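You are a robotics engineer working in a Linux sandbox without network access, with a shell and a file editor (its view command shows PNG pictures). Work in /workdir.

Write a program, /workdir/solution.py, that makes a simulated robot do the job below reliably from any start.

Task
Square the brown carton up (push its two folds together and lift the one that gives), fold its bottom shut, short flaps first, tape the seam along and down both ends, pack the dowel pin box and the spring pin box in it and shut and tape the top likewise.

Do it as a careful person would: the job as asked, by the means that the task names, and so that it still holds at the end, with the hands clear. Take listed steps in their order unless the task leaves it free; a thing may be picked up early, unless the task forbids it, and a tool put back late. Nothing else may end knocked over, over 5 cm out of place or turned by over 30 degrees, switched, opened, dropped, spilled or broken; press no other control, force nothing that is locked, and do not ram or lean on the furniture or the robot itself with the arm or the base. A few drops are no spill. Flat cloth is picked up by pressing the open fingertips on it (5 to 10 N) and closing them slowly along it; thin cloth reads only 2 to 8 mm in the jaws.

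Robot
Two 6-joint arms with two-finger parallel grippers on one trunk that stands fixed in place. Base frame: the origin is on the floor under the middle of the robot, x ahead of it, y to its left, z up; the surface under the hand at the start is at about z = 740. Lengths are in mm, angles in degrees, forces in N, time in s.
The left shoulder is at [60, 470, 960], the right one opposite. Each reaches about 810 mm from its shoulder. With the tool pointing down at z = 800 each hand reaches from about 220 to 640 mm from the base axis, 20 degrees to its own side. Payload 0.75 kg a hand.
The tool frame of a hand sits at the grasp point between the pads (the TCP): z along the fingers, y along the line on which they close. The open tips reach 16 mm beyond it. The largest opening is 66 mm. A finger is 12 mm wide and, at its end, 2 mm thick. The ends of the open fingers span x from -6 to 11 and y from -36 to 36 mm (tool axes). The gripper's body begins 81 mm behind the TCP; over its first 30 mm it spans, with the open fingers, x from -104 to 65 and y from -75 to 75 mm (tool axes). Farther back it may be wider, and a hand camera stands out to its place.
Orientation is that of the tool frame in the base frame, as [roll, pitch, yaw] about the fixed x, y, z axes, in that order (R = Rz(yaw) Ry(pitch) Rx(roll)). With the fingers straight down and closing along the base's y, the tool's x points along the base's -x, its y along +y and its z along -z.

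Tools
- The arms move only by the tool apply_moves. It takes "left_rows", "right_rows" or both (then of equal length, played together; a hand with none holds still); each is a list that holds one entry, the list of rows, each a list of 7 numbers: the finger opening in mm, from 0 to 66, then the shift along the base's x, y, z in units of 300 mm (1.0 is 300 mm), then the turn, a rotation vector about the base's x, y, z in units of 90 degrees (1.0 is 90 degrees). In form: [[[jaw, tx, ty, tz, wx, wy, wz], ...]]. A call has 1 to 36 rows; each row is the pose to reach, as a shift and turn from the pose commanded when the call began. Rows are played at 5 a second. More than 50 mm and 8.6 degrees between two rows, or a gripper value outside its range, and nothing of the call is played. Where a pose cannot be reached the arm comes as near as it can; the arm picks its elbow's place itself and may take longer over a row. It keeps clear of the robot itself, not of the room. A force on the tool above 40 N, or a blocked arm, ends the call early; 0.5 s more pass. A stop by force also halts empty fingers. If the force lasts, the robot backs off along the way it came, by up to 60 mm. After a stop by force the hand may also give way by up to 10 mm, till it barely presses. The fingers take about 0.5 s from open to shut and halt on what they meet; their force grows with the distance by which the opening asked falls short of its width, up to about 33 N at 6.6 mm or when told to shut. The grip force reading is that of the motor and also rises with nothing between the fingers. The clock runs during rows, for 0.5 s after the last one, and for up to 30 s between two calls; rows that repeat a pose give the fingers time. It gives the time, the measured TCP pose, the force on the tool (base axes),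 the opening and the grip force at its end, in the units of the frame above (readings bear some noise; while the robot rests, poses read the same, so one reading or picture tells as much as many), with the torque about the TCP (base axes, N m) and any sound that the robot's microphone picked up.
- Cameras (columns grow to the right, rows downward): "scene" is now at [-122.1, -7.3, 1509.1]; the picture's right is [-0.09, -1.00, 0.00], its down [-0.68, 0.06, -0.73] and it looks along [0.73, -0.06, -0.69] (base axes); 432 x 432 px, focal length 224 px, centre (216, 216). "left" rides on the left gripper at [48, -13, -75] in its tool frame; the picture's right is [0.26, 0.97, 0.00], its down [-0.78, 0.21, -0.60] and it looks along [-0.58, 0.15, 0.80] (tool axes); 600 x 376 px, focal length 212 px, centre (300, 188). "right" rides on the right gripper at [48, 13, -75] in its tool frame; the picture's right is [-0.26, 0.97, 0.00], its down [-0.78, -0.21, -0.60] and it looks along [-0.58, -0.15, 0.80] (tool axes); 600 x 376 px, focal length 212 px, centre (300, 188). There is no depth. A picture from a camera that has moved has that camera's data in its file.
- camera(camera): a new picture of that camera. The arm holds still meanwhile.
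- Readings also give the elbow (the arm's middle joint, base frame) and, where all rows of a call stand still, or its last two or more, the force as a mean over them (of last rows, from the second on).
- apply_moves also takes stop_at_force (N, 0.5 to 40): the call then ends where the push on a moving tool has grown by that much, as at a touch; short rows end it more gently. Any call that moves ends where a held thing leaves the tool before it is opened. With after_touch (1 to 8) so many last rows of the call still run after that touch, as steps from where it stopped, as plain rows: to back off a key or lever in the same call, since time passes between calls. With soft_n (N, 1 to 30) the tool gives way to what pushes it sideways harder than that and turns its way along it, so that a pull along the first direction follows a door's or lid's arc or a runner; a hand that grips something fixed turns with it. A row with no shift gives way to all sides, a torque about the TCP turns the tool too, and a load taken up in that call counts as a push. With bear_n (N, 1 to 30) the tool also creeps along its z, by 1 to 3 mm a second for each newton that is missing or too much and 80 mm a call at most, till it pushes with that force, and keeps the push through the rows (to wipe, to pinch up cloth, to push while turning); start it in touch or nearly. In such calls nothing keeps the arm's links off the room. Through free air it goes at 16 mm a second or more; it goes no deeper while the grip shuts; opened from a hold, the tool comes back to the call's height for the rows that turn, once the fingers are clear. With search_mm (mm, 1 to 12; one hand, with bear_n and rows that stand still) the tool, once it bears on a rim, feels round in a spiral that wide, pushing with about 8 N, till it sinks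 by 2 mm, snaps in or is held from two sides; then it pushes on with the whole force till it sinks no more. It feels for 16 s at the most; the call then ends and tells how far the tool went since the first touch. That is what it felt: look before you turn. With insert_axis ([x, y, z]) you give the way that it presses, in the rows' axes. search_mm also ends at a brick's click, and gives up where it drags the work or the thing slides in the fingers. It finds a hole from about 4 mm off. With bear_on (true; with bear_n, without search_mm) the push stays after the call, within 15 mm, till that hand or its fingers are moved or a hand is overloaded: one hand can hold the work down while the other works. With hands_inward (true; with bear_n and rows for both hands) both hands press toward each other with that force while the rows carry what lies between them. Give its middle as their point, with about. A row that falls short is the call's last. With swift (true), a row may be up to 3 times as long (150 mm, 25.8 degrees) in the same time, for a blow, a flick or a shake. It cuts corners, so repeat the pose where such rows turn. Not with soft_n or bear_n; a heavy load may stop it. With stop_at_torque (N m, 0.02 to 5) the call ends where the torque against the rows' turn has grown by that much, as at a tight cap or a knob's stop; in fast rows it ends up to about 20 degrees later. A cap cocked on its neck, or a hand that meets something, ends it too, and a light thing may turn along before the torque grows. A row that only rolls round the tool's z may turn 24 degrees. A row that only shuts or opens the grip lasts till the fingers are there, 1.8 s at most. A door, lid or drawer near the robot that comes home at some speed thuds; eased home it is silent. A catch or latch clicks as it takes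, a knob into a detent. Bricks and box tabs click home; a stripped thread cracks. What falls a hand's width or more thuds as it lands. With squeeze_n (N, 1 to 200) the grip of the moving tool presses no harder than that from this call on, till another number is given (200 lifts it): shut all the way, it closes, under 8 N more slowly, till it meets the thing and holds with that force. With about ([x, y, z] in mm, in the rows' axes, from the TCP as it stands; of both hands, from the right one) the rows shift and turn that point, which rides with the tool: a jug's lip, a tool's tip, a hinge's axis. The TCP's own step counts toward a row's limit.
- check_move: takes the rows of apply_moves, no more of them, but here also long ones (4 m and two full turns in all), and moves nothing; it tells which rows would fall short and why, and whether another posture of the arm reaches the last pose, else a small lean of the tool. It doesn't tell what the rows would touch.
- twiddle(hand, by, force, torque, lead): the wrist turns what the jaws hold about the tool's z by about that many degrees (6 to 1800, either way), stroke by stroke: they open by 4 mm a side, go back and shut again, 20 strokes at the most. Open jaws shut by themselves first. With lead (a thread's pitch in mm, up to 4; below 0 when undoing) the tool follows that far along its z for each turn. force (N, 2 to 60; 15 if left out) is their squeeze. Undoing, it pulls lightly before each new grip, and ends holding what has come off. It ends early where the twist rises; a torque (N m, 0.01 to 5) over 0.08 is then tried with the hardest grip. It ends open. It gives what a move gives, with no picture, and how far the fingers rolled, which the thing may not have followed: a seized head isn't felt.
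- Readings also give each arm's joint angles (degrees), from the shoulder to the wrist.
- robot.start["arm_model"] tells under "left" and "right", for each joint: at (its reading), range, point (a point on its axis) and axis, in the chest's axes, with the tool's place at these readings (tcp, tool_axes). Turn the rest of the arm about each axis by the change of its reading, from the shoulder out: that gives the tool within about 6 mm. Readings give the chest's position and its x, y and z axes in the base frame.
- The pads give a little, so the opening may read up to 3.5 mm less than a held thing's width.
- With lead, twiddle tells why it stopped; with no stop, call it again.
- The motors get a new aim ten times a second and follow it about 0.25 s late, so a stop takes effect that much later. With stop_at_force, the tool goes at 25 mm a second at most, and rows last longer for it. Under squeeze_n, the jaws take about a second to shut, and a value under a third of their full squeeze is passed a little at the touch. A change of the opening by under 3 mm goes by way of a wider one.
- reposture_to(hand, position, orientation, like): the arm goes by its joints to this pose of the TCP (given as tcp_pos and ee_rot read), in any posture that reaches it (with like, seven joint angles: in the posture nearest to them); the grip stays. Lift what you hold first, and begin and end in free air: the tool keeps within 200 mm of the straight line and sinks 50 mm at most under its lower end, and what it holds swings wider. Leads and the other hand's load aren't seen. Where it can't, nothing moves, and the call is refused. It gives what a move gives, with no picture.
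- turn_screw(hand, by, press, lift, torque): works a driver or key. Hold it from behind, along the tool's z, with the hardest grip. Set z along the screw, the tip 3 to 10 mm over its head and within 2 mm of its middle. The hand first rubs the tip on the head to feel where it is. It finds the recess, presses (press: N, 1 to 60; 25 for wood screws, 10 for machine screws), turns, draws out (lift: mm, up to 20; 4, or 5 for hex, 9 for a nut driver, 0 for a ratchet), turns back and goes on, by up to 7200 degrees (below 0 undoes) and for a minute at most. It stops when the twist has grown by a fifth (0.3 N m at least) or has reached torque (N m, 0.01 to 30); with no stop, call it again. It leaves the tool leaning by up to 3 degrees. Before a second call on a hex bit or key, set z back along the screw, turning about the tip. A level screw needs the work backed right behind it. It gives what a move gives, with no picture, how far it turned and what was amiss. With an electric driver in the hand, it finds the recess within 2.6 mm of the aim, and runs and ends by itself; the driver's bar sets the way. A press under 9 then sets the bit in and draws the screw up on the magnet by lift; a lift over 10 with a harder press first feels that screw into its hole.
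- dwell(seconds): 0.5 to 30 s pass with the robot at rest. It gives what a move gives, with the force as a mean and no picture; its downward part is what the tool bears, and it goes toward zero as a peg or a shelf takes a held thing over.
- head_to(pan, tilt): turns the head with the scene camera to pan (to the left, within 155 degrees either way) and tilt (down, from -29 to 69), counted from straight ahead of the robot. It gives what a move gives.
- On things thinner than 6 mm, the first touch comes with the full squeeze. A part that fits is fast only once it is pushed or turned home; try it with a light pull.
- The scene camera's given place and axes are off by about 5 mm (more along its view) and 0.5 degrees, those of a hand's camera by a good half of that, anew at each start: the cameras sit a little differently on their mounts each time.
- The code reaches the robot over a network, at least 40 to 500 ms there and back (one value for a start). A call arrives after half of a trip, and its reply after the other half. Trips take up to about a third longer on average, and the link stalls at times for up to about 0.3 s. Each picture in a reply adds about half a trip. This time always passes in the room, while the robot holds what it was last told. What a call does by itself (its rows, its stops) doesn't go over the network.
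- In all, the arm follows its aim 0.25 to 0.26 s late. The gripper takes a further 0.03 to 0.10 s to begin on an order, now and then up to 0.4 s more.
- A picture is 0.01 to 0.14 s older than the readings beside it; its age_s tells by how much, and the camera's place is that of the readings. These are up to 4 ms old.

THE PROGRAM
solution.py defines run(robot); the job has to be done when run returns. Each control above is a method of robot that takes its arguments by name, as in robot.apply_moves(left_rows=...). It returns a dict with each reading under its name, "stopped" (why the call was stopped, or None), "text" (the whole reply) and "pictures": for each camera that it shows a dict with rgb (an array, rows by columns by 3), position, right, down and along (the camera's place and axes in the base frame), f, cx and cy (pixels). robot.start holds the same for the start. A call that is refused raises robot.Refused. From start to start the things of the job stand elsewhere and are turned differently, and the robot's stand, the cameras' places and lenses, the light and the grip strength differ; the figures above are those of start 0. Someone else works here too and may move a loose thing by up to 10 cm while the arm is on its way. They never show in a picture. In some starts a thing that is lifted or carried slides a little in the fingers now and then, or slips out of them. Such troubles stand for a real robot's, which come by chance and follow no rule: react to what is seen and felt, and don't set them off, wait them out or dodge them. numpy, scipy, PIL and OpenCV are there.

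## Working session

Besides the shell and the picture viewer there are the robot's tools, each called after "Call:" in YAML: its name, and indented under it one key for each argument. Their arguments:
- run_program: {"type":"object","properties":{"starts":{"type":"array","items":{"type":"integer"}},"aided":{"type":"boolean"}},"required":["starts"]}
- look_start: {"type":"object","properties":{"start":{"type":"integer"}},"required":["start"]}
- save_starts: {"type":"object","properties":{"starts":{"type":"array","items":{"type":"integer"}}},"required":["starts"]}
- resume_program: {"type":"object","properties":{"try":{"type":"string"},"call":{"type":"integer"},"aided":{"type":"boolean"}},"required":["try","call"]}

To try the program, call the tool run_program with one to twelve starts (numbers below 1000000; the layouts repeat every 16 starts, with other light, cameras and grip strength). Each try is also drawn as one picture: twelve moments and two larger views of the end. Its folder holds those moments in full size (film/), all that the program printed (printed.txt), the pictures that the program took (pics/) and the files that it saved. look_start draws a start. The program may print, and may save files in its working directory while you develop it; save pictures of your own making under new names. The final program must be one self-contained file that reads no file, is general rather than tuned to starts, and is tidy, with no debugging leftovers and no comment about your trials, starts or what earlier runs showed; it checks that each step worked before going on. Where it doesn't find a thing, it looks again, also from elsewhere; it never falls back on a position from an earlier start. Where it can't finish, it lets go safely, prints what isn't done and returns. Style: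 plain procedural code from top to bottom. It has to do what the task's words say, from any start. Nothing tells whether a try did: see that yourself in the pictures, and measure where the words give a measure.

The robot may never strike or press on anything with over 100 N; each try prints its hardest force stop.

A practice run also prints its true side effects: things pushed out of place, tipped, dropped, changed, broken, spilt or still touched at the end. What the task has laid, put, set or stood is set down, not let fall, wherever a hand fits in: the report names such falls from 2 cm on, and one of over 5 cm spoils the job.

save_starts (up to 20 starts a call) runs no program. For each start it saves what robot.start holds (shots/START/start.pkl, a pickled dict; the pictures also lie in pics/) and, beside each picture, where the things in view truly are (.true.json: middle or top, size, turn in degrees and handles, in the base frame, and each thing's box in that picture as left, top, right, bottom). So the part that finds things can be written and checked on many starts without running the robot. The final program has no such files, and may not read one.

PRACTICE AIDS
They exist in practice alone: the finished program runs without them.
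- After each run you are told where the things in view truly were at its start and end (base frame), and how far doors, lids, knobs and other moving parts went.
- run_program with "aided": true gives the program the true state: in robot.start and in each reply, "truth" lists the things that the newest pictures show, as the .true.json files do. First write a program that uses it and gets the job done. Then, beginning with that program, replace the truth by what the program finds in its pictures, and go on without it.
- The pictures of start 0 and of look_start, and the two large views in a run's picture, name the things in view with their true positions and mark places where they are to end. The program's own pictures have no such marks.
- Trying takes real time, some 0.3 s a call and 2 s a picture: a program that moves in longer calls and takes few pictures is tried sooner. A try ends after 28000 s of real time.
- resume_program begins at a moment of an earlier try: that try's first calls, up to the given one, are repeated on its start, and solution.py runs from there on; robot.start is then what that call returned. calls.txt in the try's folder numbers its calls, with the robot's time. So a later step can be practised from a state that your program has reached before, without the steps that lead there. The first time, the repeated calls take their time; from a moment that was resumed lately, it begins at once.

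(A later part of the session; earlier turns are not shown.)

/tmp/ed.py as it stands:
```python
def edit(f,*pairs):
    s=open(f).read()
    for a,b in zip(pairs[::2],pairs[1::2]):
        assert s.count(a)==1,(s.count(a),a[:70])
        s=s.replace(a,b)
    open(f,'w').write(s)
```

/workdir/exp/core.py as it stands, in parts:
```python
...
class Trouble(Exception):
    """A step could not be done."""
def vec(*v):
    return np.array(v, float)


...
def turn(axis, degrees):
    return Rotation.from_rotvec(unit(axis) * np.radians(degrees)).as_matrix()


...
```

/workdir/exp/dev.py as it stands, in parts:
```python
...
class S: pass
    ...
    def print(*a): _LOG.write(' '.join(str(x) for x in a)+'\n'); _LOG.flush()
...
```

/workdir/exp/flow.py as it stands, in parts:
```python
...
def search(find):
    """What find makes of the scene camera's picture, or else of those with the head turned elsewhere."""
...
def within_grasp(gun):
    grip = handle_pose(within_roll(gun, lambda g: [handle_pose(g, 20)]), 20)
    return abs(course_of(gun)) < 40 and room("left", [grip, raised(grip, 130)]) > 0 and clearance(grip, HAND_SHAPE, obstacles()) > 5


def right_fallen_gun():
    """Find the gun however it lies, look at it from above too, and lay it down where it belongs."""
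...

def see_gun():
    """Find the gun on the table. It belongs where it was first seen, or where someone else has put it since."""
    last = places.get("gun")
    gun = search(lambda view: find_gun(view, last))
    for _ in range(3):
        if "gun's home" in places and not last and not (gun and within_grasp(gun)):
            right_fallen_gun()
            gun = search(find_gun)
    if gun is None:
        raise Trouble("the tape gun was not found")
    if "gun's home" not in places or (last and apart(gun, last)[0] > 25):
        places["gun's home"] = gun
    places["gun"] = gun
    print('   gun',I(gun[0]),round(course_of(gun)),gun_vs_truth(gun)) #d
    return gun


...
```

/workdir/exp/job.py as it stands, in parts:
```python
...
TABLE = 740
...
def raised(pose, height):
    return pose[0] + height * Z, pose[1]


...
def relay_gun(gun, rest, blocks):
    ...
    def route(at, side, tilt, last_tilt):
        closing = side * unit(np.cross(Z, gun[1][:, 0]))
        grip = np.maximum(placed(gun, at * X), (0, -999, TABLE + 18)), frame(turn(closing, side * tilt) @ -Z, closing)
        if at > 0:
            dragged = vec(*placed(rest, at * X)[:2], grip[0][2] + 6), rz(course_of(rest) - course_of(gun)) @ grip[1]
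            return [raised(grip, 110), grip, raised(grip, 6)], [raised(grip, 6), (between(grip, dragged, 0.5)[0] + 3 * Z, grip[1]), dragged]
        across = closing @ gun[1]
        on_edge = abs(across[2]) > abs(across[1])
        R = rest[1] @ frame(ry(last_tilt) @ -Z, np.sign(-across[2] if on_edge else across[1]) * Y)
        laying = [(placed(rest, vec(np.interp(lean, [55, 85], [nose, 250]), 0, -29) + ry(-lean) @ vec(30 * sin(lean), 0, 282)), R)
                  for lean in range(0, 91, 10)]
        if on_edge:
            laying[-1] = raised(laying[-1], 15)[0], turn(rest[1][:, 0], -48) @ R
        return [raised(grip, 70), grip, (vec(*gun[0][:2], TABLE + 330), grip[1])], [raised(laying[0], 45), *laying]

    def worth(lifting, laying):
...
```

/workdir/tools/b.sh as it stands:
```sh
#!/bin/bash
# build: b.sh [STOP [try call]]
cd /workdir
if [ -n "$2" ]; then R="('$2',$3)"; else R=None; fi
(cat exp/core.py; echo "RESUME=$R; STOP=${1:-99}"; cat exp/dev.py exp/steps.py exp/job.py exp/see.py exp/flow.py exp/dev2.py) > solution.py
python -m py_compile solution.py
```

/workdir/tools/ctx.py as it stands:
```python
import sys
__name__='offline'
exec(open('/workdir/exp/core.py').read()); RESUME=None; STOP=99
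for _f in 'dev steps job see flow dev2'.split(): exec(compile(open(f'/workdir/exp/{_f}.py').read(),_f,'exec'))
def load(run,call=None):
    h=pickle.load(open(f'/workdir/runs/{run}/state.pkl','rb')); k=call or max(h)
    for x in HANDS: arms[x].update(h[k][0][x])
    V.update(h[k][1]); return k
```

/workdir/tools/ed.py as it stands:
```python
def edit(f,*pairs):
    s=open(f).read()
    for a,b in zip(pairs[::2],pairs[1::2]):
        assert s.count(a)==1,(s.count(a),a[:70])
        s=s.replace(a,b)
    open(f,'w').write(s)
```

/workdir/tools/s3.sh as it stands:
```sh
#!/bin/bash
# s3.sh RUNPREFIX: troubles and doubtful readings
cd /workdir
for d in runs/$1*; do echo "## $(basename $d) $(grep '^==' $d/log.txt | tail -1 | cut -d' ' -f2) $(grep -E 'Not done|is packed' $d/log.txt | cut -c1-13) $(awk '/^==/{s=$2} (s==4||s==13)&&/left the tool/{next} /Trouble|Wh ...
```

View /workdir/runs/097_start242/film.png

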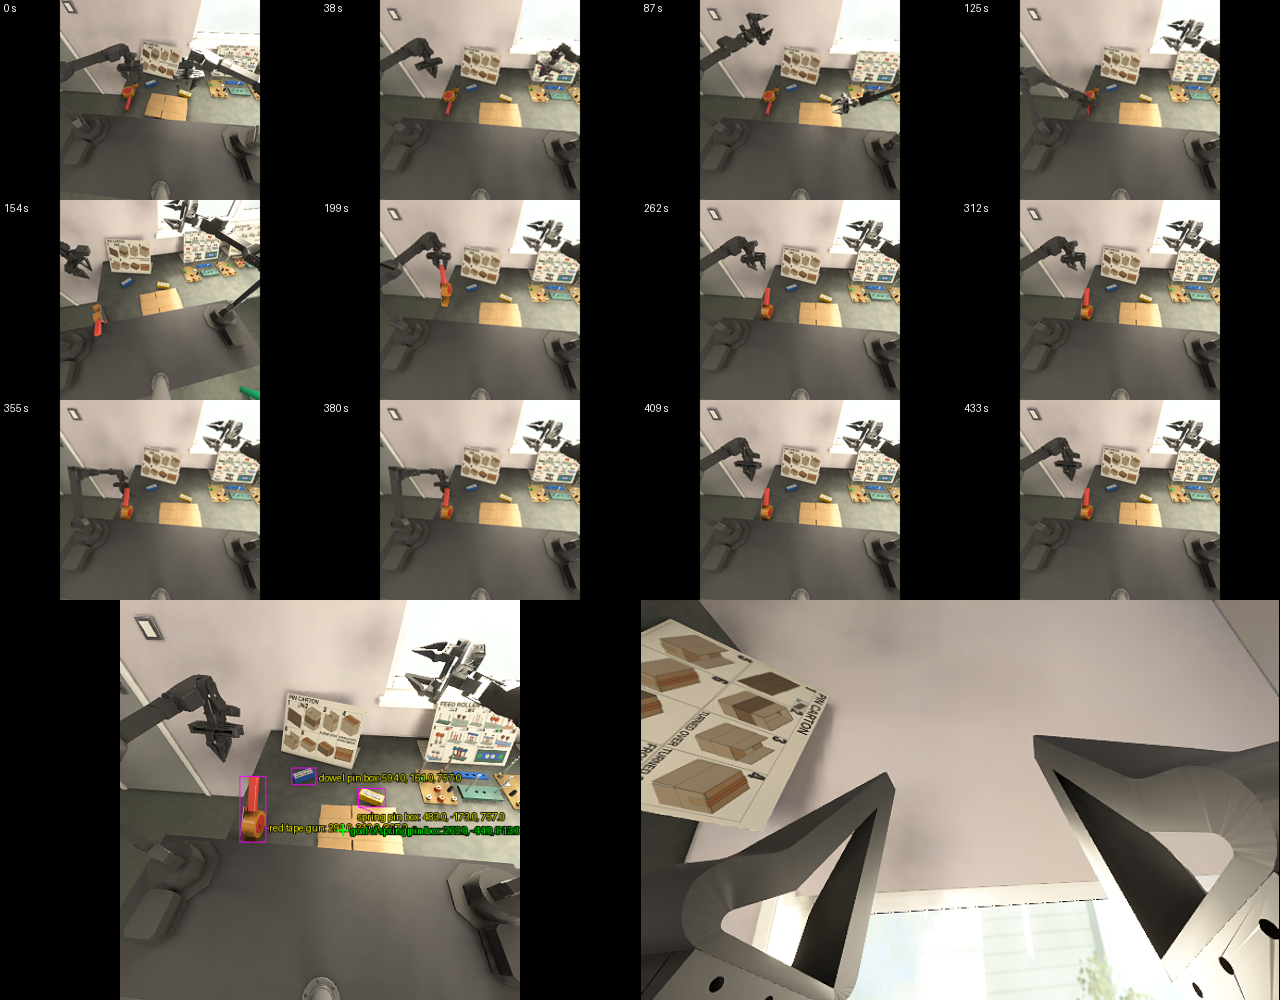

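```bash
cd /workdir && python - <<'E'
exec(open('/workdir/tools/ed.py').read())
edit('exp/flow.py','''def see_gun():
    """Find the gun on the table. It belongs where it was first seen, or where someone else has put it since."""''',
'''def see_gun(tries=3):
    """Find the gun on the table. It belongs where it was first seen, or where someone else has put it since."""''',
'''    for _ in range(3):
        if "gun's home" in places and not last and not (gun and within_grasp(gun)):
            right_fallen_gun()
            gun = search(find_gun)
''','''    if "gun's home" in places and not last and not (gun and within_grasp(gun)):
        if not tries:
            raise Trouble("the tape gun does not lie as it should")
        right_fallen_gun()
        return see_gun(tries - 1)
''')
edit('exp/job.py','''        return [raised(grip, 70), grip, (vec(*gun[0][:2], TABLE + 330), grip[1])], [raised(laying[0], 45), *laying]
''','''        high = raised(laying[0], 45)
        return [raised(grip, 70), grip, (vec(*gun[0][:2], TABLE + 330), grip[1])], [(high[0], turn(rest[1][:, 1], 35) @ R), high, *laying]
''')
E
tools/b.sh
```

```text
(no output)
```

Call:
run_program:
  starts: [256,257,258,259,260,268]
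  aided: true

```text
start 256: the program ran to its end; ended at 850 s after 524 calls; force stops 0; side effects: none; picture: runs/098_start256/film.png
truly, at the start (base frame, mm): dowel pin box middle [597.0, 88.0, 757.0], turned 96.0 degrees; brown carton inside top [357.0, -32.0, 813.0], turned -101.0 degrees; spring pin box middle [580.0, -133.0, 757.0], turned 153.0 degrees; brown carton back wall middle [374.0, -177.0, 751.0], turned to 178.0 degrees (shut 90.0, open 0.0); brown carton back top flap middle [459.0, -194.0, 751.0], turned to 0.0 degrees (shut 90.0, open 0.0); brown carton back bottom flap middle [289.0, -161.0, 751.0], turned to 0.0 degrees (shut 90.0, open 0.0); brown carton left wall middle [407.0, -10.0, 748.0], turned to 2.0 degrees (shut 90.0, open 0.0); brown carton front top flap middle [486.0, -56.0, 742.0], turned to 0.0 degrees (shut 90.0, open 0.0); brown carton front bottom flap middle [316.0, -24.0, 742.0], turned to 0.0 degrees (shut 90.0, open 0.0); brown carton left top flap middle [487.0, -26.0, 748.0], turned to 0.0 degrees (shut 90.0, open 0.0); brown carton left bottom flap middle [326.0, 5.0, 748.0], turned to 0.0 degrees (shut 90.0, open 0.0)
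truly, at the end (base frame, mm): brown carton middle [392.0, -20.0, 792.0], turned -79.0 degrees; dowel pin box middle [635.0, 25.0, 757.0], turned 96.0 degrees; brown carton inside top [322.0, -34.0, 748.0], turned -79.0 degrees; spring pin box middle [332.0, -67.0, 764.0], turned 12.0 degrees; brown carton right top flap middle [344.0, -148.0, 873.0], turned to -18.3 degrees (shut 90.0, open 0.0); red tape gun middle [407.0, 240.0, 769.0], turned 1.0 degrees; brown carton right wall middle [341.0, -137.0, 792.0], turned to 87.4 degrees (shut 90.0, open 0.0); brown carton left top flap middle [300.0, 75.0, 873.0], turned to -18.9 degrees (shut 90.0, open 0.0); brown carton back top flap middle [223.0, -59.0, 863.0], turned to -55.9 degrees (shut 90.0, open 0.0); brown carton front top flap middle [401.0, -18.0, 877.0], turned to -15.1 degrees (shut 90.0, open 0.0); feed roller middle [502.0, -592.0, 759.0], turned 90.0 degrees; brown carton right bottom flap middle [333.0, -102.0, 745.0], turned to 89.7 degrees (shut 90.0, open 0.0); brown carton left wall middle [303.0, 63.0, 792.0], turned to 87.4 degrees (shut 90.0, open 0.0); feed roller middle [562.0, -592.0, 759.0], turned 90.0 degrees; brown carton back wall middle [252.0, -53.0, 792.0], turned to 92.6 degrees (shut 90.0, open 0.0)
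truly, parts that move: brown carton back wall turns from 90 (shut) to 0 (open) degrees: 178 at the start, 45 to 178 on the way, 92.6 at the end; brown carton back top flap turns from 90 (shut) to 0 (open) degrees: 0 at the start, -100.2 to 7 on the way, -55.9 at the end; brown carton back bottom flap turns from 90 (shut) to 0 (open) degrees: 0 at the start, -6.7 to 90.6 on the way, 90 at the end; brown carton left wall turns from 90 (shut) to 0 (open) degrees: 2 at the start, 2 to 135 on the way, 87.4 at the end; brown carton front top flap turns from 90 (shut) to 0 (open) degrees: 0 at the start, -39.6 to 3.1 on the way, -15.1 at the end; brown carton front bottom flap turns from 90 (shut) to 0 (open) degrees: 0 at the start, 0 to 90.4 on the way, 90.1 at the end; brown carton left top flap turns from 90 (shut) to 0 (open) degrees: 0 at the start, -39.7 to 0 on the way, -18.9 at the end; brown carton left bottom flap turns from 90 (shut) to 0 (open) degrees: 0 at the start, 0 to 159.4 on the way, 89.7 at the end

start 257: the program ran to its end; ended at 1542 s after 786 calls; force stops 0; side effects: none; picture: runs/098_start257/film.png
truly, at the start (base frame, mm): dowel pin box middle [626.0, -119.0, 757.0], turned 172.0 degrees; brown carton inside top [332.0, -40.0, 813.0], turned -90.0 degrees; spring pin box middle [625.0, -216.0, 757.0], turned -158.0 degrees; red tape gun middle [415.0, 139.0, 769.0], turned 2.0 degrees; brown carton left wall middle [376.0, -10.0, 748.0], turned to 2.0 degrees (shut 90.0, open 0.0); brown carton left bottom flap middle [294.0, -10.0, 748.0], turned to 0.0 degrees (shut 90.0, open 0.0); brown carton back top flap middle [463.0, -180.0, 751.0], turned to 0.0 degrees (shut 90.0, open 0.0); brown carton back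 wall middle [376.0, -180.0, 751.0], turned to 178.0 degrees (shut 90.0, open 0.0); brown carton left top flap middle [459.0, -10.0, 748.0], turned to 0.0 degrees (shut 90.0, open 0.0); brown carton front bottom flap middle [290.0, -40.0, 742.0], turned to 0.0 degrees (shut 90.0, open 0.0); brown carton front top flap middle [463.0, -40.0, 742.0], turned to 0.0 degrees (shut 90.0, open 0.0); brown carton back bottom flap middle [290.0, -180.0, 751.0], turned to 0.0 degrees (shut 90.0, open 0.0); carton leaflet middle [820.0, -130.0, 873.0], turned -90.0 degrees; bronze bush middle [502.0, -636.0, 757.0], turned 90.0 degrees
truly, at the end (base frame, mm): brown carton left top flap middle [377.0, 47.0, 839.0], turned to 90.0 degrees (shut 90.0, open 0.0); brown carton back top flap middle [301.0, 26.0, 843.0], turned to 90.0 degrees (shut 90.0, open 0.0); brown carton left wall middle [402.0, 73.0, 792.0], turned to 87.3 degrees (shut 90.0, open 0.0); brown carton back wall middle [277.0, 52.0, 792.0], turned to 92.7 degrees (shut 90.0, open 0.0); brown carton front top flap middle [356.0, -21.0, 843.0], turned to 90.4 degrees (shut 90.0, open 0.0); red tape gun middle [550.0, 180.0, 769.0], turned -2.0 degrees
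truly, parts that move: brown carton left wall turns from 90 (shut) to 0 (open) degrees: 2 at the start, 2 to 134.5 on the way, 87.3 at the end; brown carton left bottom flap turns from 90 (shut) to 0 (open) degrees: 0 at the start, 0 to 161 on the way, 89.7 at the end; brown carton back top flap turns from 90 (shut) to 0 (open) degrees: 0 at the start, -97.2 to 90.4 on the way, 90 at the end; brown carton back wall turns from 90 (shut) to 0 (open) degrees: 178 at the start, 45.5 to 178 on the way, 92.7 at the end; brown carton left top flap turns from 90 (shut) to 0 (open) degrees: 0 at the start, -40.3 to 144.1 on the way, 90 at the end; brown carton front bottom flap turns from 90 (shut) to 0 (open) degrees: 0 at the start, 0 to 90.5 on the way, 90 at the end; brown carton front top flap turns from 90 (shut) to 0 (open) degrees: 0 at the start, -35.4 to 90.4 on the way, 90.4 at the end; brown carton back bottom flap turns from 90 (shut) to 0 (open) degrees: 0 at the start, -8.2 to 90.5 on the way, 90 at the end

start 258: the program ran to its end; ended at 252 s after 140 calls; force stops 0; side effects: none; picture: runs/098_start258/film.png
truly, at the start (base frame, mm): brown carton middle [350.0, 57.0, 742.0], turned -98.0 degrees; dowel pin box middle [594.0, 161.0, 757.0], turned 121.0 degrees; brown carton inside top [306.0, 63.0, 813.0], turned -98.0 degrees; spring pin box middle [483.0, -173.0, 757.0], turned 66.0 degrees; brown carton back wall middle [331.0, -82.0, 751.0], turned to 178.0 degrees (shut 90.0, open 0.0); brown carton back top flap middle [416.0, -94.0, 751.0], turned to 0.0 degrees (shut 90.0, open 0.0); brown carton back bottom flap middle [245.0, -70.0, 751.0], turned to 0.0 degrees (shut 90.0, open 0.0); brown carton left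 wall middle [354.0, 87.0, 748.0], turned to 2.0 degrees (shut 90.0, open 0.0); red tape gun middle [415.0, 339.0, 769.0], turned 2.0 degrees; brown carton left bottom flap middle [273.0, 98.0, 748.0], turned to 0.0 degrees (shut 90.0, open 0.0); brown carton left top flap middle [436.0, 75.0, 748.0], turned to 0.0 degrees (shut 90.0, open 0.0); brown carton front top flap middle [436.0, 45.0, 742.0], turned to 0.0 degrees (shut 90.0, open 0.0); brown carton front bottom flap middle [265.0, 69.0, 742.0], turned to 0.0 degrees (shut 90.0, open 0.0)
truly, at the end (base frame, mm): brown carton middle [310.0, -61.0, 742.0], turned -89.0 degrees; dowel pin box middle [594.0, 161.0, 757.0], turned 121.0 degrees; brown carton inside top [266.0, -62.0, 813.0], turned -89.0 degrees; spring pin box middle [483.0, -173.0, 757.0], turned 66.0 degrees; red tape gun middle [415.0, 339.0, 769.0], turned 2.0 degrees; bronze bush middle [502.0, -436.0, 757.0], turned 90.0 degrees; feed roller middle [502.0, -492.0, 759.0], turned 90.0 degrees; brown carton back top flap middle [400.0, -198.0, 751.0], turned to 0.0 degrees (shut 90.0, open 0.0); brown carton back wall middle [314.0, -200.0, 751.0], turned to 178.0 degrees (shut 90.0, open 0.0); feed roller middle [562.0, -492.0, 759.0], turned 90.0 degrees; thumb nut middle [622.0, -436.0, 756.0], turned 90.0 degrees; long pillar middle [682.0, -436.0, 792.0], turned 90.0 degrees; short sleeve middle [562.0, -548.0, 763.0], turned 90.0 degrees; kitting board middle [592.0, -492.0, 756.0], turned -90.0 degrees; brown carton back bottom flap middle [227.0, -203.0, 751.0], turned to 0.0 degrees (shut 90.0, open 0.0); roller shaft middle [682.0, -548.0, 815.0], turned 90.0 degrees
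truly, parts that move: brown carton back wall turns from 90 (shut) to 0 (open) degrees: 178 at the start, 178 to 178 on the way, 178 at the end; brown carton back top flap turns from 90 (shut) to 0 (open) degrees: 0 at the start, 0 to 0 on the way, 0 at the end; brown carton back bottom flap turns from 90 (shut) to 0 (open) degrees: 0 at the start, 0 to 0 on the way, 0 at the end; brown carton left wall turns from 90 (shut) to 0 (open) degrees: 2 at the start, 2 to 2 on the way, 2 at the end; brown carton left bottom flap turns from 90 (shut) to 0 (open) degrees: 0 at the start, 0 to 0 on the way, 0 at the end; brown carton left top flap turns from 90 (shut) to 0 (open) degrees: 0 at the start, 0 to 0 on the way, 0 at the end; brown carton front top flap turns from 90 (shut) to 0 (open) degrees: 0 at the start, 0 to 0 on the way, 0 at the end; brown carton front bottom flap turns from 90 (shut) to 0 (open) degrees: 0 at the start, 0 to 0.1 on the way, 0.1 at the end

start 259: the program ran to its end; ended at 176 s after 109 calls; force stops 0; side effects: none; picture: runs/098_start259/film.png
truly, at the start (base frame, mm): dowel pin box middle [632.0, 224.0, 757.0], turned 175.0 degrees; brown carton inside top [360.0, 221.0, 813.0], turned -61.0 degrees; spring pin box middle [548.0, -24.0, 757.0], turned 112.0 degrees; brown carton back bottom flap middle [391.0, 79.0, 751.0], turned to 0.0 degrees (shut 90.0, open 0.0); brown carton left wall middle [384.0, 269.0, 748.0], turned to 2.0 degrees (shut 90.0, open 0.0); brown carton left bottom flap middle [312.0, 229.0, 748.0], turned to 0.0 degrees (shut 90.0, open 0.0); brown carton back wall middle [467.0, 121.0, 751.0], turned to 178.0 degrees (shut 90.0, open 0.0); brown carton front bottom flap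 middle [323.0, 201.0, 742.0], turned to 0.0 degrees (shut 90.0, open 0.0); red tape gun middle [410.0, 440.0, 769.0], turned 2.0 degrees; brown carton left top flap middle [456.0, 310.0, 748.0], turned to 0.0 degrees (shut 90.0, open 0.0); brown carton front top flap middle [474.0, 285.0, 742.0], turned to 0.0 degrees (shut 90.0, open 0.0); brown carton back top flap middle [542.0, 163.0, 751.0], turned to 0.0 degrees (shut 90.0, open 0.0); bronze bush middle [502.0, -336.0, 757.0], turned 90.0 degrees; feed roller middle [502.0, -392.0, 759.0], turned 90.0 degrees
truly, at the end (base frame, mm): dowel pin box middle [632.0, 224.0, 757.0], turned 175.0 degrees; brown carton inside top [300.0, -41.0, 813.0], turned -89.0 degrees; spring pin box middle [547.0, -64.0, 757.0], turned 122.0 degrees; bronze bush middle [502.0, -336.0, 757.0], turned 90.0 degrees; red tape gun middle [410.0, 440.0, 769.0], turned 2.0 degrees; feed roller middle [502.0, -392.0, 759.0], turned 90.0 degrees; bronze bush middle [502.0, -448.0, 757.0], turned 90.0 degrees; feed roller middle [562.0, -392.0, 759.0], turned 90.0 degrees; short sleeve middle [562.0, -448.0, 763.0], turned 90.0 degrees; brown carton back top flap middle [434.0, -178.0, 751.0], turned to 0.0 degrees (shut 90.0, open 0.0); brown carton back wall middle [348.0, -180.0, 751.0], turned to 178.0 degrees (shut 90.0, open 0.0); thumb nut middle [622.0, -336.0, 756.0], turned 90.0 degrees; kitting board middle [592.0, -392.0, 756.0], turned -90.0 degrees; long pillar middle [682.0, -336.0, 792.0], turned 90.0 degrees; roller shaft middle [682.0, -448.0, 815.0], turned 90.0 degrees; brown carton back bottom flap middle [262.0, -182.0, 751.0], turned to 0.0 degrees (shut 90.0, open 0.0)
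truly, parts that move: brown carton back bottom flap turns from 90 (shut) to 0 (open) degrees: 0 at the start, 0 to 0 on the way, 0 at the end; brown carton left wall turns from 90 (shut) to 0 (open) degrees: 2 at the start, 2 to 2 on the way, 2 at the end; brown carton left bottom flap turns from 90 (shut) to 0 (open) degrees: 0 at the start, 0 to 0 on the way, 0 at the end; brown carton back wall turns from 90 (shut) to 0 (open) degrees: 178 at the start, 178 to 178 on the way, 178 at the end; brown carton front bottom flap turns from 90 (shut) to 0 (open) degrees: 0 at the start, 0 to 0.1 on the way, 0.1 at the end; brown carton left top flap turns from 90 (shut) to 0 (open) degrees: 0 at the start, 0 to 0 on the way, 0 at the end; brown carton front top flap turns from 90 (shut) to 0 (open) degrees: 0 at the start, 0 to 0 on the way, 0 at the end; brown carton back top flap turns from 90 (shut) to 0 (open) degrees: 0 at the start, 0 to 0 on the way, 0 at the end

start 260: the program ran to its end; ended at 1499 s after 679 calls; force stops 0; side effects: none; picture: runs/098_start260/film.png
truly, at the start (base frame, mm): dowel pin box middle [615.0, 125.0, 757.0], turned 81.0 degrees; brown carton inside top [332.0, 110.0, 813.0], turned -90.0 degrees; spring pin box middle [554.0, -173.0, 757.0], turned 53.0 degrees; red tape gun middle [415.0, 289.0, 769.0], turned 2.0 degrees; brown carton left wall middle [376.0, 140.0, 748.0], turned to 2.0 degrees (shut 90.0, open 0.0); brown carton left bottom flap middle [294.0, 140.0, 748.0], turned to 0.0 degrees (shut 90.0, open 0.0); brown carton left top flap middle [459.0, 140.0, 748.0], turned to 0.0 degrees (shut 90.0, open 0.0); bronze bush middle [502.0, -598.0, 757.0], turned 90.0 degrees; brown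 carton front bottom flap middle [290.0, 110.0, 742.0], turned to 0.0 degrees (shut 90.0, open 0.0); brown carton front top flap middle [463.0, 110.0, 742.0], turned to 0.0 degrees (shut 90.0, open 0.0); feed roller middle [502.0, -542.0, 759.0], turned 90.0 degrees; short sleeve middle [562.0, -598.0, 763.0], turned 90.0 degrees; feed unit base middle [562.0, -740.0, 803.0], turned -90.0 degrees; bronze bush middle [502.0, -486.0, 757.0], turned 90.0 degrees; bronze bush middle [502.0, -882.0, 757.0], turned 90.0 degrees; feed roller middle [562.0, -542.0, 759.0], turned 90.0 degrees
truly, at the end (base frame, mm): brown carton middle [370.0, -41.0, 792.0], turned -136.0 degrees; brown carton left top flap middle [367.0, 53.0, 839.0], turned to 90.7 degrees (shut 90.0, open 0.0); brown carton back top flap middle [291.0, 32.0, 843.0], turned to 90.0 degrees (shut 90.0, open 0.0); brown carton front top flap middle [346.0, -15.0, 843.0], turned to 90.4 degrees (shut 90.0, open 0.0); brown carton right top flap middle [269.0, -36.0, 837.0], turned to 93.8 degrees (shut 90.0, open 0.0); brown carton left wall middle [392.0, 79.0, 792.0], turned to 87.2 degrees (shut 90.0, open 0.0); brown carton back wall middle [266.0, 58.0, 792.0], turned to 92.8 degrees (shut 90.0, open 0.0); brown carton right wall middle [245.0, -62.0, 792.0], turned to 87.2 degrees (shut 90.0, open 0.0); red tape gun middle [414.0, 302.0, 769.0], turned 1.0 degrees
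truly, parts that move: brown carton left wall turns from 90 (shut) to 0 (open) degrees: 2 at the start, 2 to 135 on the way, 87.2 at the end; brown carton left bottom flap turns from 90 (shut) to 0 (open) degrees: 0 at the start, 0 to 162.6 on the way, 89.7 at the end; brown carton left top flap turns from 90 (shut) to 0 (open) degrees: 0 at the start, -37.8 to 144.2 on the way, 90.7 at the end; brown carton front bottom flap turns from 90 (shut) to 0 (open) degrees: 0 at the start, 0 to 90.5 on the way, 90 at the end; brown carton front top flap turns from 90 (shut) to 0 (open) degrees: 0 at the start, -35.2 to 90.4 on the way, 90.4 at the end; brown carton back wall turns from 90 (shut) to 0 (open) degrees: 178 at the start, 45 to 178 on the way, 92.8 at the end; brown carton back bottom flap turns from 90 (shut) to 0 (open) degrees: 0 at the start, -7.8 to 90.5 on the way, 90 at the end; brown carton back top flap turns from 90 (shut) to 0 (open) degrees: 0 at the start, -97.1 to 90.5 on the way, 90 at the end

start 268: the program ran to its end; ended at 1440 s after 725 calls; force stops 0; side effects: none; picture: runs/098_start268/film.png
truly, at the start (base frame, mm): dowel pin box middle [608.0, 69.0, 757.0], turned 130.0 degrees; brown carton inside top [316.0, 210.0, 813.0], turned -72.0 degrees; spring pin box middle [575.0, 235.0, 757.0], turned 94.0 degrees; red tape gun middle [415.0, 439.0, 769.0], turned 2.0 degrees; brown carton left top flap middle [428.0, 278.0, 748.0], turned to 0.0 degrees (shut 90.0, open 0.0); brown carton left wall middle [349.0, 253.0, 748.0], turned to 2.0 degrees (shut 90.0, open 0.0); brown carton front top flap middle [441.0, 251.0, 742.0], turned to 0.0 degrees (shut 90.0, open 0.0); bronze bush middle [502.0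, -732.0, 757.0], turned 90.0 degrees; feed unit base middle [562.0, -590.0, 803.0], turned -90.0 degrees; bronze bush middle [502.0, -448.0, 757.0], turned 90.0 degrees; brown carton left bottom flap middle [271.0, 227.0, 748.0], turned to 0.0 degrees (shut 90.0, open 0.0); short sleeve middle [562.0, -732.0, 763.0], turned 90.0 degrees; feed roller middle [502.0, -788.0, 759.0], turned 90.0 degrees; feed roller middle [502.0, -392.0, 759.0], turned 90.0 degrees; brown carton front bottom flap middle [277.0, 197.0, 742.0], turned to 0.0 degrees (shut 90.0, open 0.0); feed roller middle [562.0, -788.0, 759.0], turned 90.0 degrees
truly, at the end (base frame, mm): brown carton middle [388.0, -53.0, 792.0], turned -136.0 degrees; brown carton left top flap middle [384.0, 42.0, 837.0], turned to 93.3 degrees (shut 90.0, open 0.0); brown carton right top flap middle [288.0, -49.0, 838.0], turned to 91.1 degrees (shut 90.0, open 0.0); brown carton front top flap middle [363.0, -27.0, 843.0], turned to 90.5 degrees (shut 90.0, open 0.0); brown carton back top flap middle [309.0, 21.0, 843.0], turned to 90.0 degrees (shut 90.0, open 0.0); brown carton left wall middle [409.0, 68.0, 792.0], turned to 87.8 degrees (shut 90.0, open 0.0); brown carton right wall middle [263.0, -74.0, 792.0], turned to 87.8 degrees (shut 90.0, open 0.0); brown carton back wall middle [284.0, 46.0, 792.0], turned to 92.2 degrees (shut 90.0, open 0.0)
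truly, parts that move: brown carton left top flap turns from 90 (shut) to 0 (open) degrees: 0 at the start, -34.3 to 160.2 on the way, 93.3 at the end; brown carton left wall turns from 90 (shut) to 0 (open) degrees: 2 at the start, 2 to 134 on the way, 87.8 at the end; brown carton front top flap turns from 90 (shut) to 0 (open) degrees: 0 at the start, -34.5 to 90.5 on the way, 90.5 at the end; brown carton left bottom flap turns from 90 (shut) to 0 (open) degrees: 0 at the start, 0 to 165 on the way, 89.7 at the end; brown carton front bottom flap turns from 90 (shut) to 0 (open) degrees: 0 at the start, 0 to 90.4 on the way, 90 at the end; brown carton back top flap turns from 90 (shut) to 0 (open) degrees: 0 at the start, -97 to 90.4 on the way, 90 at the end; brown carton back wall turns from 90 (shut) to 0 (open) degrees: 178 at the start, 46 to 178 on the way, 92.2 at the end; brown carton back bottom flap turns from 90 (shut) to 0 (open) degrees: 0 at the start, -6 to 90.5 on the way, 90 at the end
```

```bash
cd /workdir; tools/s3.sh 098 800
```

```text
## 098_start256 12 Not done: pac 6:T 0 0.54 0.67;11: news 18;11: in (-33,-10,-11) [(115,-258)757, (-32,-4)764];12: news 35;12:! the dowel pin box is out of reach;12: at pack_box call 488;12:! the dowel pin box is out of reach;12: at pack_box call 496;12:! the dowel pin box is out of reach;12: at pack_box call 504;12:! the dowel pin box is out of reach;12: at pack_box call 512;12:! the dowel pin box is out of reach;12: at pack_box call 520;
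## 098_start257 16 Not done: put 2: news 40.918827329103294;6:T 0 0.57 0.51;11: news 12;11: in (-20,2,-11) [(-111,-293)757, (-23,1)763];12: in (36,-2,-11) [(38,1)764, (-23,1)763];15:T 0 0.70 0.56;16:! a pose was out of reach;16: at put_gun_home bring slew carry call 716;16:! a pose was out of reach;16: at put_gun_home bring slew carry call 732;16:! a pose was out of reach;16: at put_gun_home bring slew carry call 748;16:! a pose was out of reach;16: at put_gun_home bring slew carry call 764;16:! a pose was out of reach;16: at put_gun_home bring slew carry call 780;
## 098_start258 2 Not done: squ 0: cal left 0.79 [-2.6 -1.4 -2.3 -2.7];0: cal left 0.74 [-3.8 0.9 -3.7 -0.3];0: cal right 0 [24.6 -4. 23.4 -3.4];0: cal right 0.76 [ 4.8 -1.2 5.2 -0.1];2:! a pose was out of reach;2: at square_carton lay_flat_ready slide_flat call 73;2: news 87;2:! the fingers did not meet the folds;2: at square_carton square_up call 101;2:! a pose was out of reach;2: at square_carton lay_flat_ready slide_flat call 114;2:! the left hand cannot reach [ 477. -84. 1010.];2: at square_carton square_up come_over call 123;2:! a pose was out of reach;2: at square_carton lay_flat_ready slide_flat call 134;
## 098_start259 0 Not done: get 0:! a pose was out of reach;0: at get_ready lay_flat_ready slide_flat call 35;0:! a pose was out of reach;0: at get_ready lay_flat_ready slide_flat call 52;0:! a pose was out of reach;0: at get_ready lay_flat_ready slide_flat call 69;0:! a pose was out of reach;0: at get_ready lay_flat_ready slide_flat call 86;0:! a pose was out of reach;0: at get_ready lay_flat_ready slide_flat call 103;
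## 098_start260 16 The carton is 6:T 0 0.68 0.55;11: news 26;11: news 22;11: in (-21,6,-11) [(140,-300)757, (-23,9)763];12: in (36,-4,-11) [(37,4)764, (-24,9)763];15:T 0 0.72 0.72;
## 098_start268 16 The carton is 0: cal right 0.79 [1.3 1.9 2.6 2.2];6:T 0 0.50 0.71;11: in (19,4,-11) [(87,-293)757, (22,9)763];12:! the fingers did not get the box;12: at pack_box call 466;12:! what the hand came for has beend;12: at pack_box take_box call 482;12:! what the hand came for has beend;12: at pack_box take_box call 497;12:! what the hand came for has beend;12: at pack_box take_box call 513;12: in (-36,-7,-11) [(-38,6)764, (22,9)763];14: news 27;15:T 0 0.53 0.71;
```

```bash
cd /workdir && for s in 258 259; do echo "## $s"; grep -v "front wall only" runs/098_start$s/log.txt | cut -c1-200 | head -32; done
```

```text
## 258
== 0 getting ready @1
   fit (344,-15,82,2,0,0,0,0) 0.02 | e(4,-2,0) z746 th2 
   gun (327,319,769) 1 e(5,1,1)
   box dow (600,160,774) e(6,-1,1)
   box spr (487,-176,774) e(4,-3,-1)
[22] slid: L (290,0,765) d(2,5,-1) F(-7,17,11) R (288,-233,767) d(0,2,1) F(4,9,4)
   fit (329,-112,95,2,0,0,0,0) 0.06 | e(17,1,4) z747 th2 
   cal left 0.79 [-2.6 -1.4 -2.3 -2.7]
   cal left 0.74 [-3.8  0.9 -3.7 -0.3]
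   cal right 0 [24.6 -4.  23.4 -3.4]
   cal right 0.76 [ 4.8 -1.2  5.2 -0.1]
   zeros [-0.8  0.3  0.8  1.9 -3.   0.3] [-1.6  0.   1.   3.2 -2.6 -5.4] [ 0.6 -0.1] 31.9
   fit (261,-61,0,2,0,0,0,0) 0.10 | e(-50,-18,89) z814 th90 
   gun (327,322,769) 1 e(5,4,1)
   box dow (599,163,774) e(5,2,1)
   box spr (485,-172,774) e(2,1,-4)
== 1 clearing the work place @68
== 2 squaring the carton up @68
   right hand out of reach, approached as far as the arm can: row 8 (row 8: the arm would meet the robot's body; 
Trouble while squaring the carton up: a pose was out of reach
    at square_carton:1992 lay_flat_ready:1957 slide_flat:661 move:277 play:385 call 73
   fit (316,-112,92,2,0,0,0,0) 0.06 | e(5,1,1) z747 th2 
   news 87.0
Trouble while squaring the carton up: the fingers did not meet the folds
    at square_carton:1996 square_up:721 call 101
   fit (263,-83,2,2,0,0,0,0) 0.08 | e(-49,48,-90) z746 th2 
   right hand out of reach, approached as far as the arm can: row 7 (row 7: the arm would meet the robot's body; 
Trouble while squaring the carton up: a pose was out of reach
    at square_carton:1992 lay_flat_ready:1957 slide_flat:661 move:277 play:385 call 114
   fit (306,-85,0,57,0,0,0,0) 0.08 | e(-6,45,89) z747 th2 
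Trouble while squaring the carton up: the left hand cannot reach [ 477.  -84. 1010.]
    at square_carton:1996 square_up:713 come_over:567 call 123
## 259
== 0 getting ready @1
   fit (437,179,118,2,0,0,0,0) 0.05 | e(5,-3,-1) z746 th2 
   gun (320,414,769) 2 e(3,-5,2)
   box dow (636,222,774) e(4,-2,0)
   box spr (554,-25,774) e(6,-1,0)
[24] slid: L (323,2,764) d(3,6,-2) F(-7,19,11) R (318,-235,768) d(-2,0,2) F(6,9,4)
   fit (297,-66,4,2,0,0,0,0) 0.12 | e(-49,44,-88) z747 th2 
   right hand out of reach, approached as far as the arm can: row 6 (row 6: the arm would meet the robot's body; 
Trouble while getting ready: a pose was out of reach
    at get_ready:1975 lay_flat_ready:1957 slide_flat:661 move:277 play:385 call 35
   fit (302,-66,3,2,0,0,0,0) 0.13 | e(-45,44,-88) z747 th2 
   gun (320,414,769) 2 e(3,-5,2)
   box dow (635,222,774) e(3,-2,0)
   box spr (554,-66,774) e(7,-2,1)
   right hand out of reach, approached as far as the arm can: row 7 (row 7: the arm would meet the robot's body; 
Trouble while getting ready: a pose was out of reach
    at get_ready:1975 lay_flat_ready:1957 slide_flat:661 move:277 play:385 call 52
   fit (302,-65,2,2,0,0,0,0) 0.13 | e(-45,45,-89) z747 th2 
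   gun (320,415,769) 2 e(3,-4,2)
   box dow (635,222,774) e(3,-2,0)
   box spr (554,-66,774) e(7,-2,1)
   right hand out of reach, approached as far as the arm can: row 7 (row 7: the arm would meet the robot's body; 
Trouble while getting ready: a pose was out of reach
    at get_ready:1975 lay_flat_ready:1957 slide_flat:661 move:277 play:385 call 69
   fit (302,-66,3,2,0,0,0,0) 0.13 | e(-45,44,-88) z747 th2 
   gun (320,414,769) 2 e(3,-5,2)
   box dow (635,222,774) e(3,-2,0)
   box spr (554,-66,774) e(7,-2,1)
   right hand out of reach, approached as far as the arm can: row 7 (row 7: the arm would meet the robot's body; 
Trouble while getting ready: a pose was out of reach
    at get_ready:1975 lay_flat_ready:1957 slide_flat:661 move:277 play:385 call 86
   fit (301,-65,2,2,0,0,0,0) 0.13 | e(-46,45,-89) z747 th2 
```

```bash
cd /workdir && echo "## 256"; grep -E "box|plan" runs/098_start256/log.txt | cut -c1-150 | head -16; echo "## 257";  grep -E "^   gun|^==|reach" runs/098_start257/log.txt | cut -c1-220 | head -36 | tr '\n' ';'; echo; echo "## 268"; sed -n '/^== 12/,/^== 13/p' runs/098_start268/log.txt | grep -v "front wall only" | cut -c1-170
```

```text
## 256
   box dow (609,95,774) e(12,7,-1)
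   box spr (591,-124,774) e(11,9,-3)
   box dow (596,80,774) e(-1,-8,-1)
   box spr (579,-137,774) e(-1,-4,-4)
== 11 packing the first box @411
   box dow (593,80,774) e(-4,-8,-3)
   box spr (585,-124,775) e(5,9,-1)
   plan spr right (530,-170) 24
   box dow (594,80,774) e(-3,-8,-3)
   box spr (525,-172,776) e(3,9,-1)
   plan spr right (525,-172) 33
== 12 packing the second box @472
   box dow (594,80,774) e(-3,-8,-3)
   plan dow left (485,110) 0
   box dow (633,20,774) e(-2,-5,-2)
Trouble while packing the second box: the dowel pin box is out of reach
## 257
== 0 getting ready @1;   gun (324,121,769) 0 e(2,3,0);   gun (313,119,769) 0 e(-9,1,0);== 1 clearing the work place @70;   gun (314,120,769) 0 e(-8,2,0);   gun (446,156,769) 0 e(-9,1,1);== 2 squaring the carton up @94;== 3 standing it bottom up @135;== 4 folding the bottom's short flaps @159;== 5 folding the bottom's long flaps @188;== 6 taping the bottom @212;   gun (446,158,769) 0 e(-9,3,1);   gun (446,164,769) -2 e(-9,3,0);== 7 laying the carton down @335;== 8 standing it upright @393;== 9 spreading the short flaps @416;== 10 spreading the long flaps @429;== 11 packing the first box @443;== 12 packing the second box @489;== 13 folding the top's short flaps @537;== 14 folding the top's long flaps @565;== 15 taping the top @587;   gun (445,162,769) -1 e(-10,1,1);   gun (445,166,769) -3 e(-10,0,1);== 16 putting the tape gun back @708;   gun (446,166,769) -3 e(-9,0,1);   right hand out of reach, approached as far as the arm can: row 6 (row 6: the arm would meet the robot's body; ;Trouble while putting the tape gun back: a pose was out of reach;   gun (445,167,769) -4 e(-10,1,0);   right hand out of reach, approached as far as the arm can: row 6 (row 6: the arm would meet the robot's body; ;Trouble while putting the tape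 gun back: a pose was out of reach;   gun (445,167,769) -4 e(-10,1,0);   right hand out of reach, approached as far as the arm can: row 6 (row 6: the arm would meet the robot's body; ;Trouble while putting the tape gun back: a pose was out of reach;   gun (445,167,769) -4 e(-10,1,0);   right hand out of reach, approached as far as the arm can: row 6 (row 6: the arm would meet the robot's body; ;
## 268
== 12 packing the second box @441
   box dow (605,66,774) e(-3,-3,1)
   plan dow left (515,150) 39
   box dow (511,157,774) e(-1,-4,-1)
   plan dow left (511,157) 56
   closer (-26,-14,1) 2 (1734,3584)
[466] shut: L (491,135,790) d(3,-5,20) F(-3,6,24)
Trouble while packing the second box: the fingers did not get the box
    at pack_box:2107 call 466
   fit (316,-26,91,91,-15,-54,-14,-17) 0.15 | e(-1,-3,0) z792 th87 bt=-55 ft=-17 lt=-16 rt=-18
   box dow (507,145,774) e(-1,-4,-2)
   plan dow left (507,145) 46
   closer (37,22,2) 2 (1740,3561)
Trouble while packing the second box: what the hand came for has been moved
    at pack_box:2107 take_box:1276 call 482
   fit (316,-26,91,91,-15,-55,-14,-17) 0.16 | e(-1,-3,0) z792 th87 bt=-55 ft=-17 lt=-16 rt=-18
   box dow (507,145,774) e(-1,-4,-2)
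   plan dow left (507,145) 46
   closer (37,21,2) 3 (1822,3707)
Trouble while packing the second box: what the hand came for has been moved
    at pack_box:2107 take_box:1276 call 497
   fit (317,-26,91,91,-15,-55,-14,-17) 0.15 | e(0,-3,0) z792 th87 bt=-55 ft=-17 lt=-16 rt=-18
   box dow (506,146,774) e(-2,-3,-2)
   plan dow left (506,146) 45
   closer (-12,-35,2) 2 (1852,4091)
Trouble while packing the second box: what the hand came for has been moved
    at pack_box:2107 take_box:1276 call 513
   fit (317,-26,91,91,-15,-55,-15,-17) 0.16 | e(0,-3,0) z792 th87 bt=-55 ft=-17 lt=-16 rt=-18
   box dow (506,146,774) e(-2,-3,-1)
   plan dow left (506,146) 45
   closer (4,3,-6) 1 (1648,2787)
[531] shut: L (504,148,766) d(-4,-4,5) F(5,-4,9) o44.5
[541] 12: L (307,-58,791) d(-6,0,6) F(0,2,0) o44.5
[542] 5: L (306,-56,788) d(-7,-4,10) F(9,-23,-5) o44.5
[543] -2: L (307,-58,787) d(-7,-6,15) F(1,-8,8) o44.5
   fit (316,-20,91,91,-15,-54,-14,-19) 0.19 | e(-1,-3,0) z792 th87 bt=-55 ft=-17 lt=-16 rt=-18
   in (-36,-7,-11) ['(-38,6)764.0', '(22,9)763.0']
== 13 folding the top's short flaps @549
```

```bash
cd /workdir && cat tools/vlib.py | head -50; grep -m2 "out of reach" runs/098_start257/log.txt; python - <<'E'
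import pickle
R=pickle.load(open('/workdir/runs/098_start257/reads.pkl','rb'))
for c in (714,715,716): print(c,R[c]['right_tcp_pos'],R[c]['right_ee_rot'],R[c]['right_joint angles'])
E
grep -n -E "^(71[4-6]) " runs/098_start257/calls.txt | cut -c1-200
```

```text
import os
os.environ['OMP_NUM_THREADS']=os.environ['OPENBLAS_NUM_THREADS']='1'
exec(open('/workdir/tools/ctx.py').read()); carton_shape=lambda *a:carton_facets(*a)
import time,collections,glob
def recs(*pats):
    global print
    out=[]; p=print; print=lambda *a:None
    for pat in pats:
      for d in sorted(glob.glob(f'/workdir/runs/{pat}*')):
        if not os.path.exists(d+'/rec.pkl'): continue
        for k,r in enumerate(pickle.load(open(d+'/rec.pkl','rb'))):
            S.truth=r['truth']; r.update(run=os.path.basename(d),k=k)
            try: r['cart']=cart()
            except Exception: r['cart']=None
            out.append(r)
    print=p; return out
def enter(e):
    state['reading']=e['last']; state['picture shift']=e.get('shift',np.zeros(2)); S.truth=e['truth']
    for h in HANDS: arms[h]['zero']=e.get('zero',{}).get(h,np.zeros(6))
    arms['left']['load']=e.get('load',GUN_LOAD if e['tag']=='wait' else (0,np.zeros(3)))
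    return view_of(e['pic'],e['cam'])
def true_guess(e):
    p,R,th=e['cart']; lying=abs(R[2,2])<.5; T=e['truth']
    a=R[:,0]*np.sign(R[0,0]+R[1,0]); course=bearing(a)
    c=np.cross(Z,heading(course)) if lying else Z; A=np.column_stack([heading(course),np.cross(c,heading(course)),c])
    d=A.T@R@vec(-cos(th),sin(th),0); d*=np.sign(d[1]); wall=th if lying else bearing(d)
    folds=np.full(4,np.nan); other=[]
    for n,t in T.items():
        if 'flap' in n:
            l=A.T@(vec(*t['pivot'])-p)
            if l[2]>0:
                short=n.split()[0] in('left','right'); folds[(0 if l[0]>0 else 2) if short else (1 if l[1]>0 else 3)]=t['now']
            else: other.append(t['now'])
    sealed=e['tag']=='lying' or (not lying and p[2]<830)
    return np.r_[p[:2],course,wall,folds],lying,sealed
def draw(view,facets,scale=5,img=None,colour=(0,255,255),box=None):
    im=view['rgb'][:,:,::-1].astype(np.uint8) if img is None else img
    pts=project(view,np.r_[facets[:,0],facets.sum(1)]); c=((pts.min(0)+pts.max(0))/2).astype(int); w,h=box or (48,40)
    x0,y0=max(c[0]-w,0),max(c[1]-h,0); im=cv2.resize(im[y0:y0+2*h,x0:x0+2*w],None,fx=scale,fy=scale,interpolation=cv2.INTER_CUBIC)
    yy,xx=np.mgrid[:im.shape[0],:im.shape[1]]; px=np.stack([(xx+.5)/scale-.5+x0,(yy+.5)/scale-.5+y0],-1).reshape(-1,2)
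    L=facet_seen(view,rays_of(view,px).T.astype(np.float32),np.r_[facets,PLATE]).reshape(im.shape[:2])
    E=np.zeros(L.shape,bool); E[1:]|=L[1:]!=L[:-1]; E[:,1:]|=L[:,1:]!=L[:,:-1]; E&=((xx+yy)//2%2==0)
    im[E]=colour; return im
def hulls(view,solids,scale=5,box=(40,30),centre=None,img=None):
    im=view['rgb'][:,:,::-1].astype(np.uint8) if img is None else np.repeat(np.clip(128+127*img,0,255).astype(np.uint8)[...,None],3,2)
    if box:
        pts=project(view,np.concatenate(solids)); c=(((pts.min(0)+pts.max(0))/2) if centre is None else centre).astype(int); x0,y0=max(c[0]-box[0],0),max(c[1]-box[1],0); im=im[y0:y0+2*box[1],x0:x0+2*box[0]]
    else: x0=y0=0
    im=cv2.resize(im,None,fx=scale,fy=scale,interpolation=cv2.INTER_CUBIC if scale>1 else cv2.INTER_AREA)
    for s in solids: cv2.polylines(im,[cv2.convexHull((((project(view,s)-[x0,y0]+.5)*scale-.5)*4).clip(-2e4,2e4).astype(np.int32))],True,(0,255,0),1,cv2.LINE_AA,2)
   right hand out of reach, approached as far as the arm can: row 6 (row 6: the arm would meet the robot's body; 
Trouble while putting the tape gun back: a pose was out of reach
714 [204.5, -107.5, 1015.8] [-178.8, 30.0, -132.8] [75.8, -9.1, 0.0, 113.9, -19.5, 50.6, 38.1]
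714:714 1422.5 s apply_moves
715:715 1422.8 s camera
716:716 1425.0 s apply_movesTraceback (most recent call last):
  File "<stdin>", line 3, in <module>
KeyError: 'right_tcp_pos'
```

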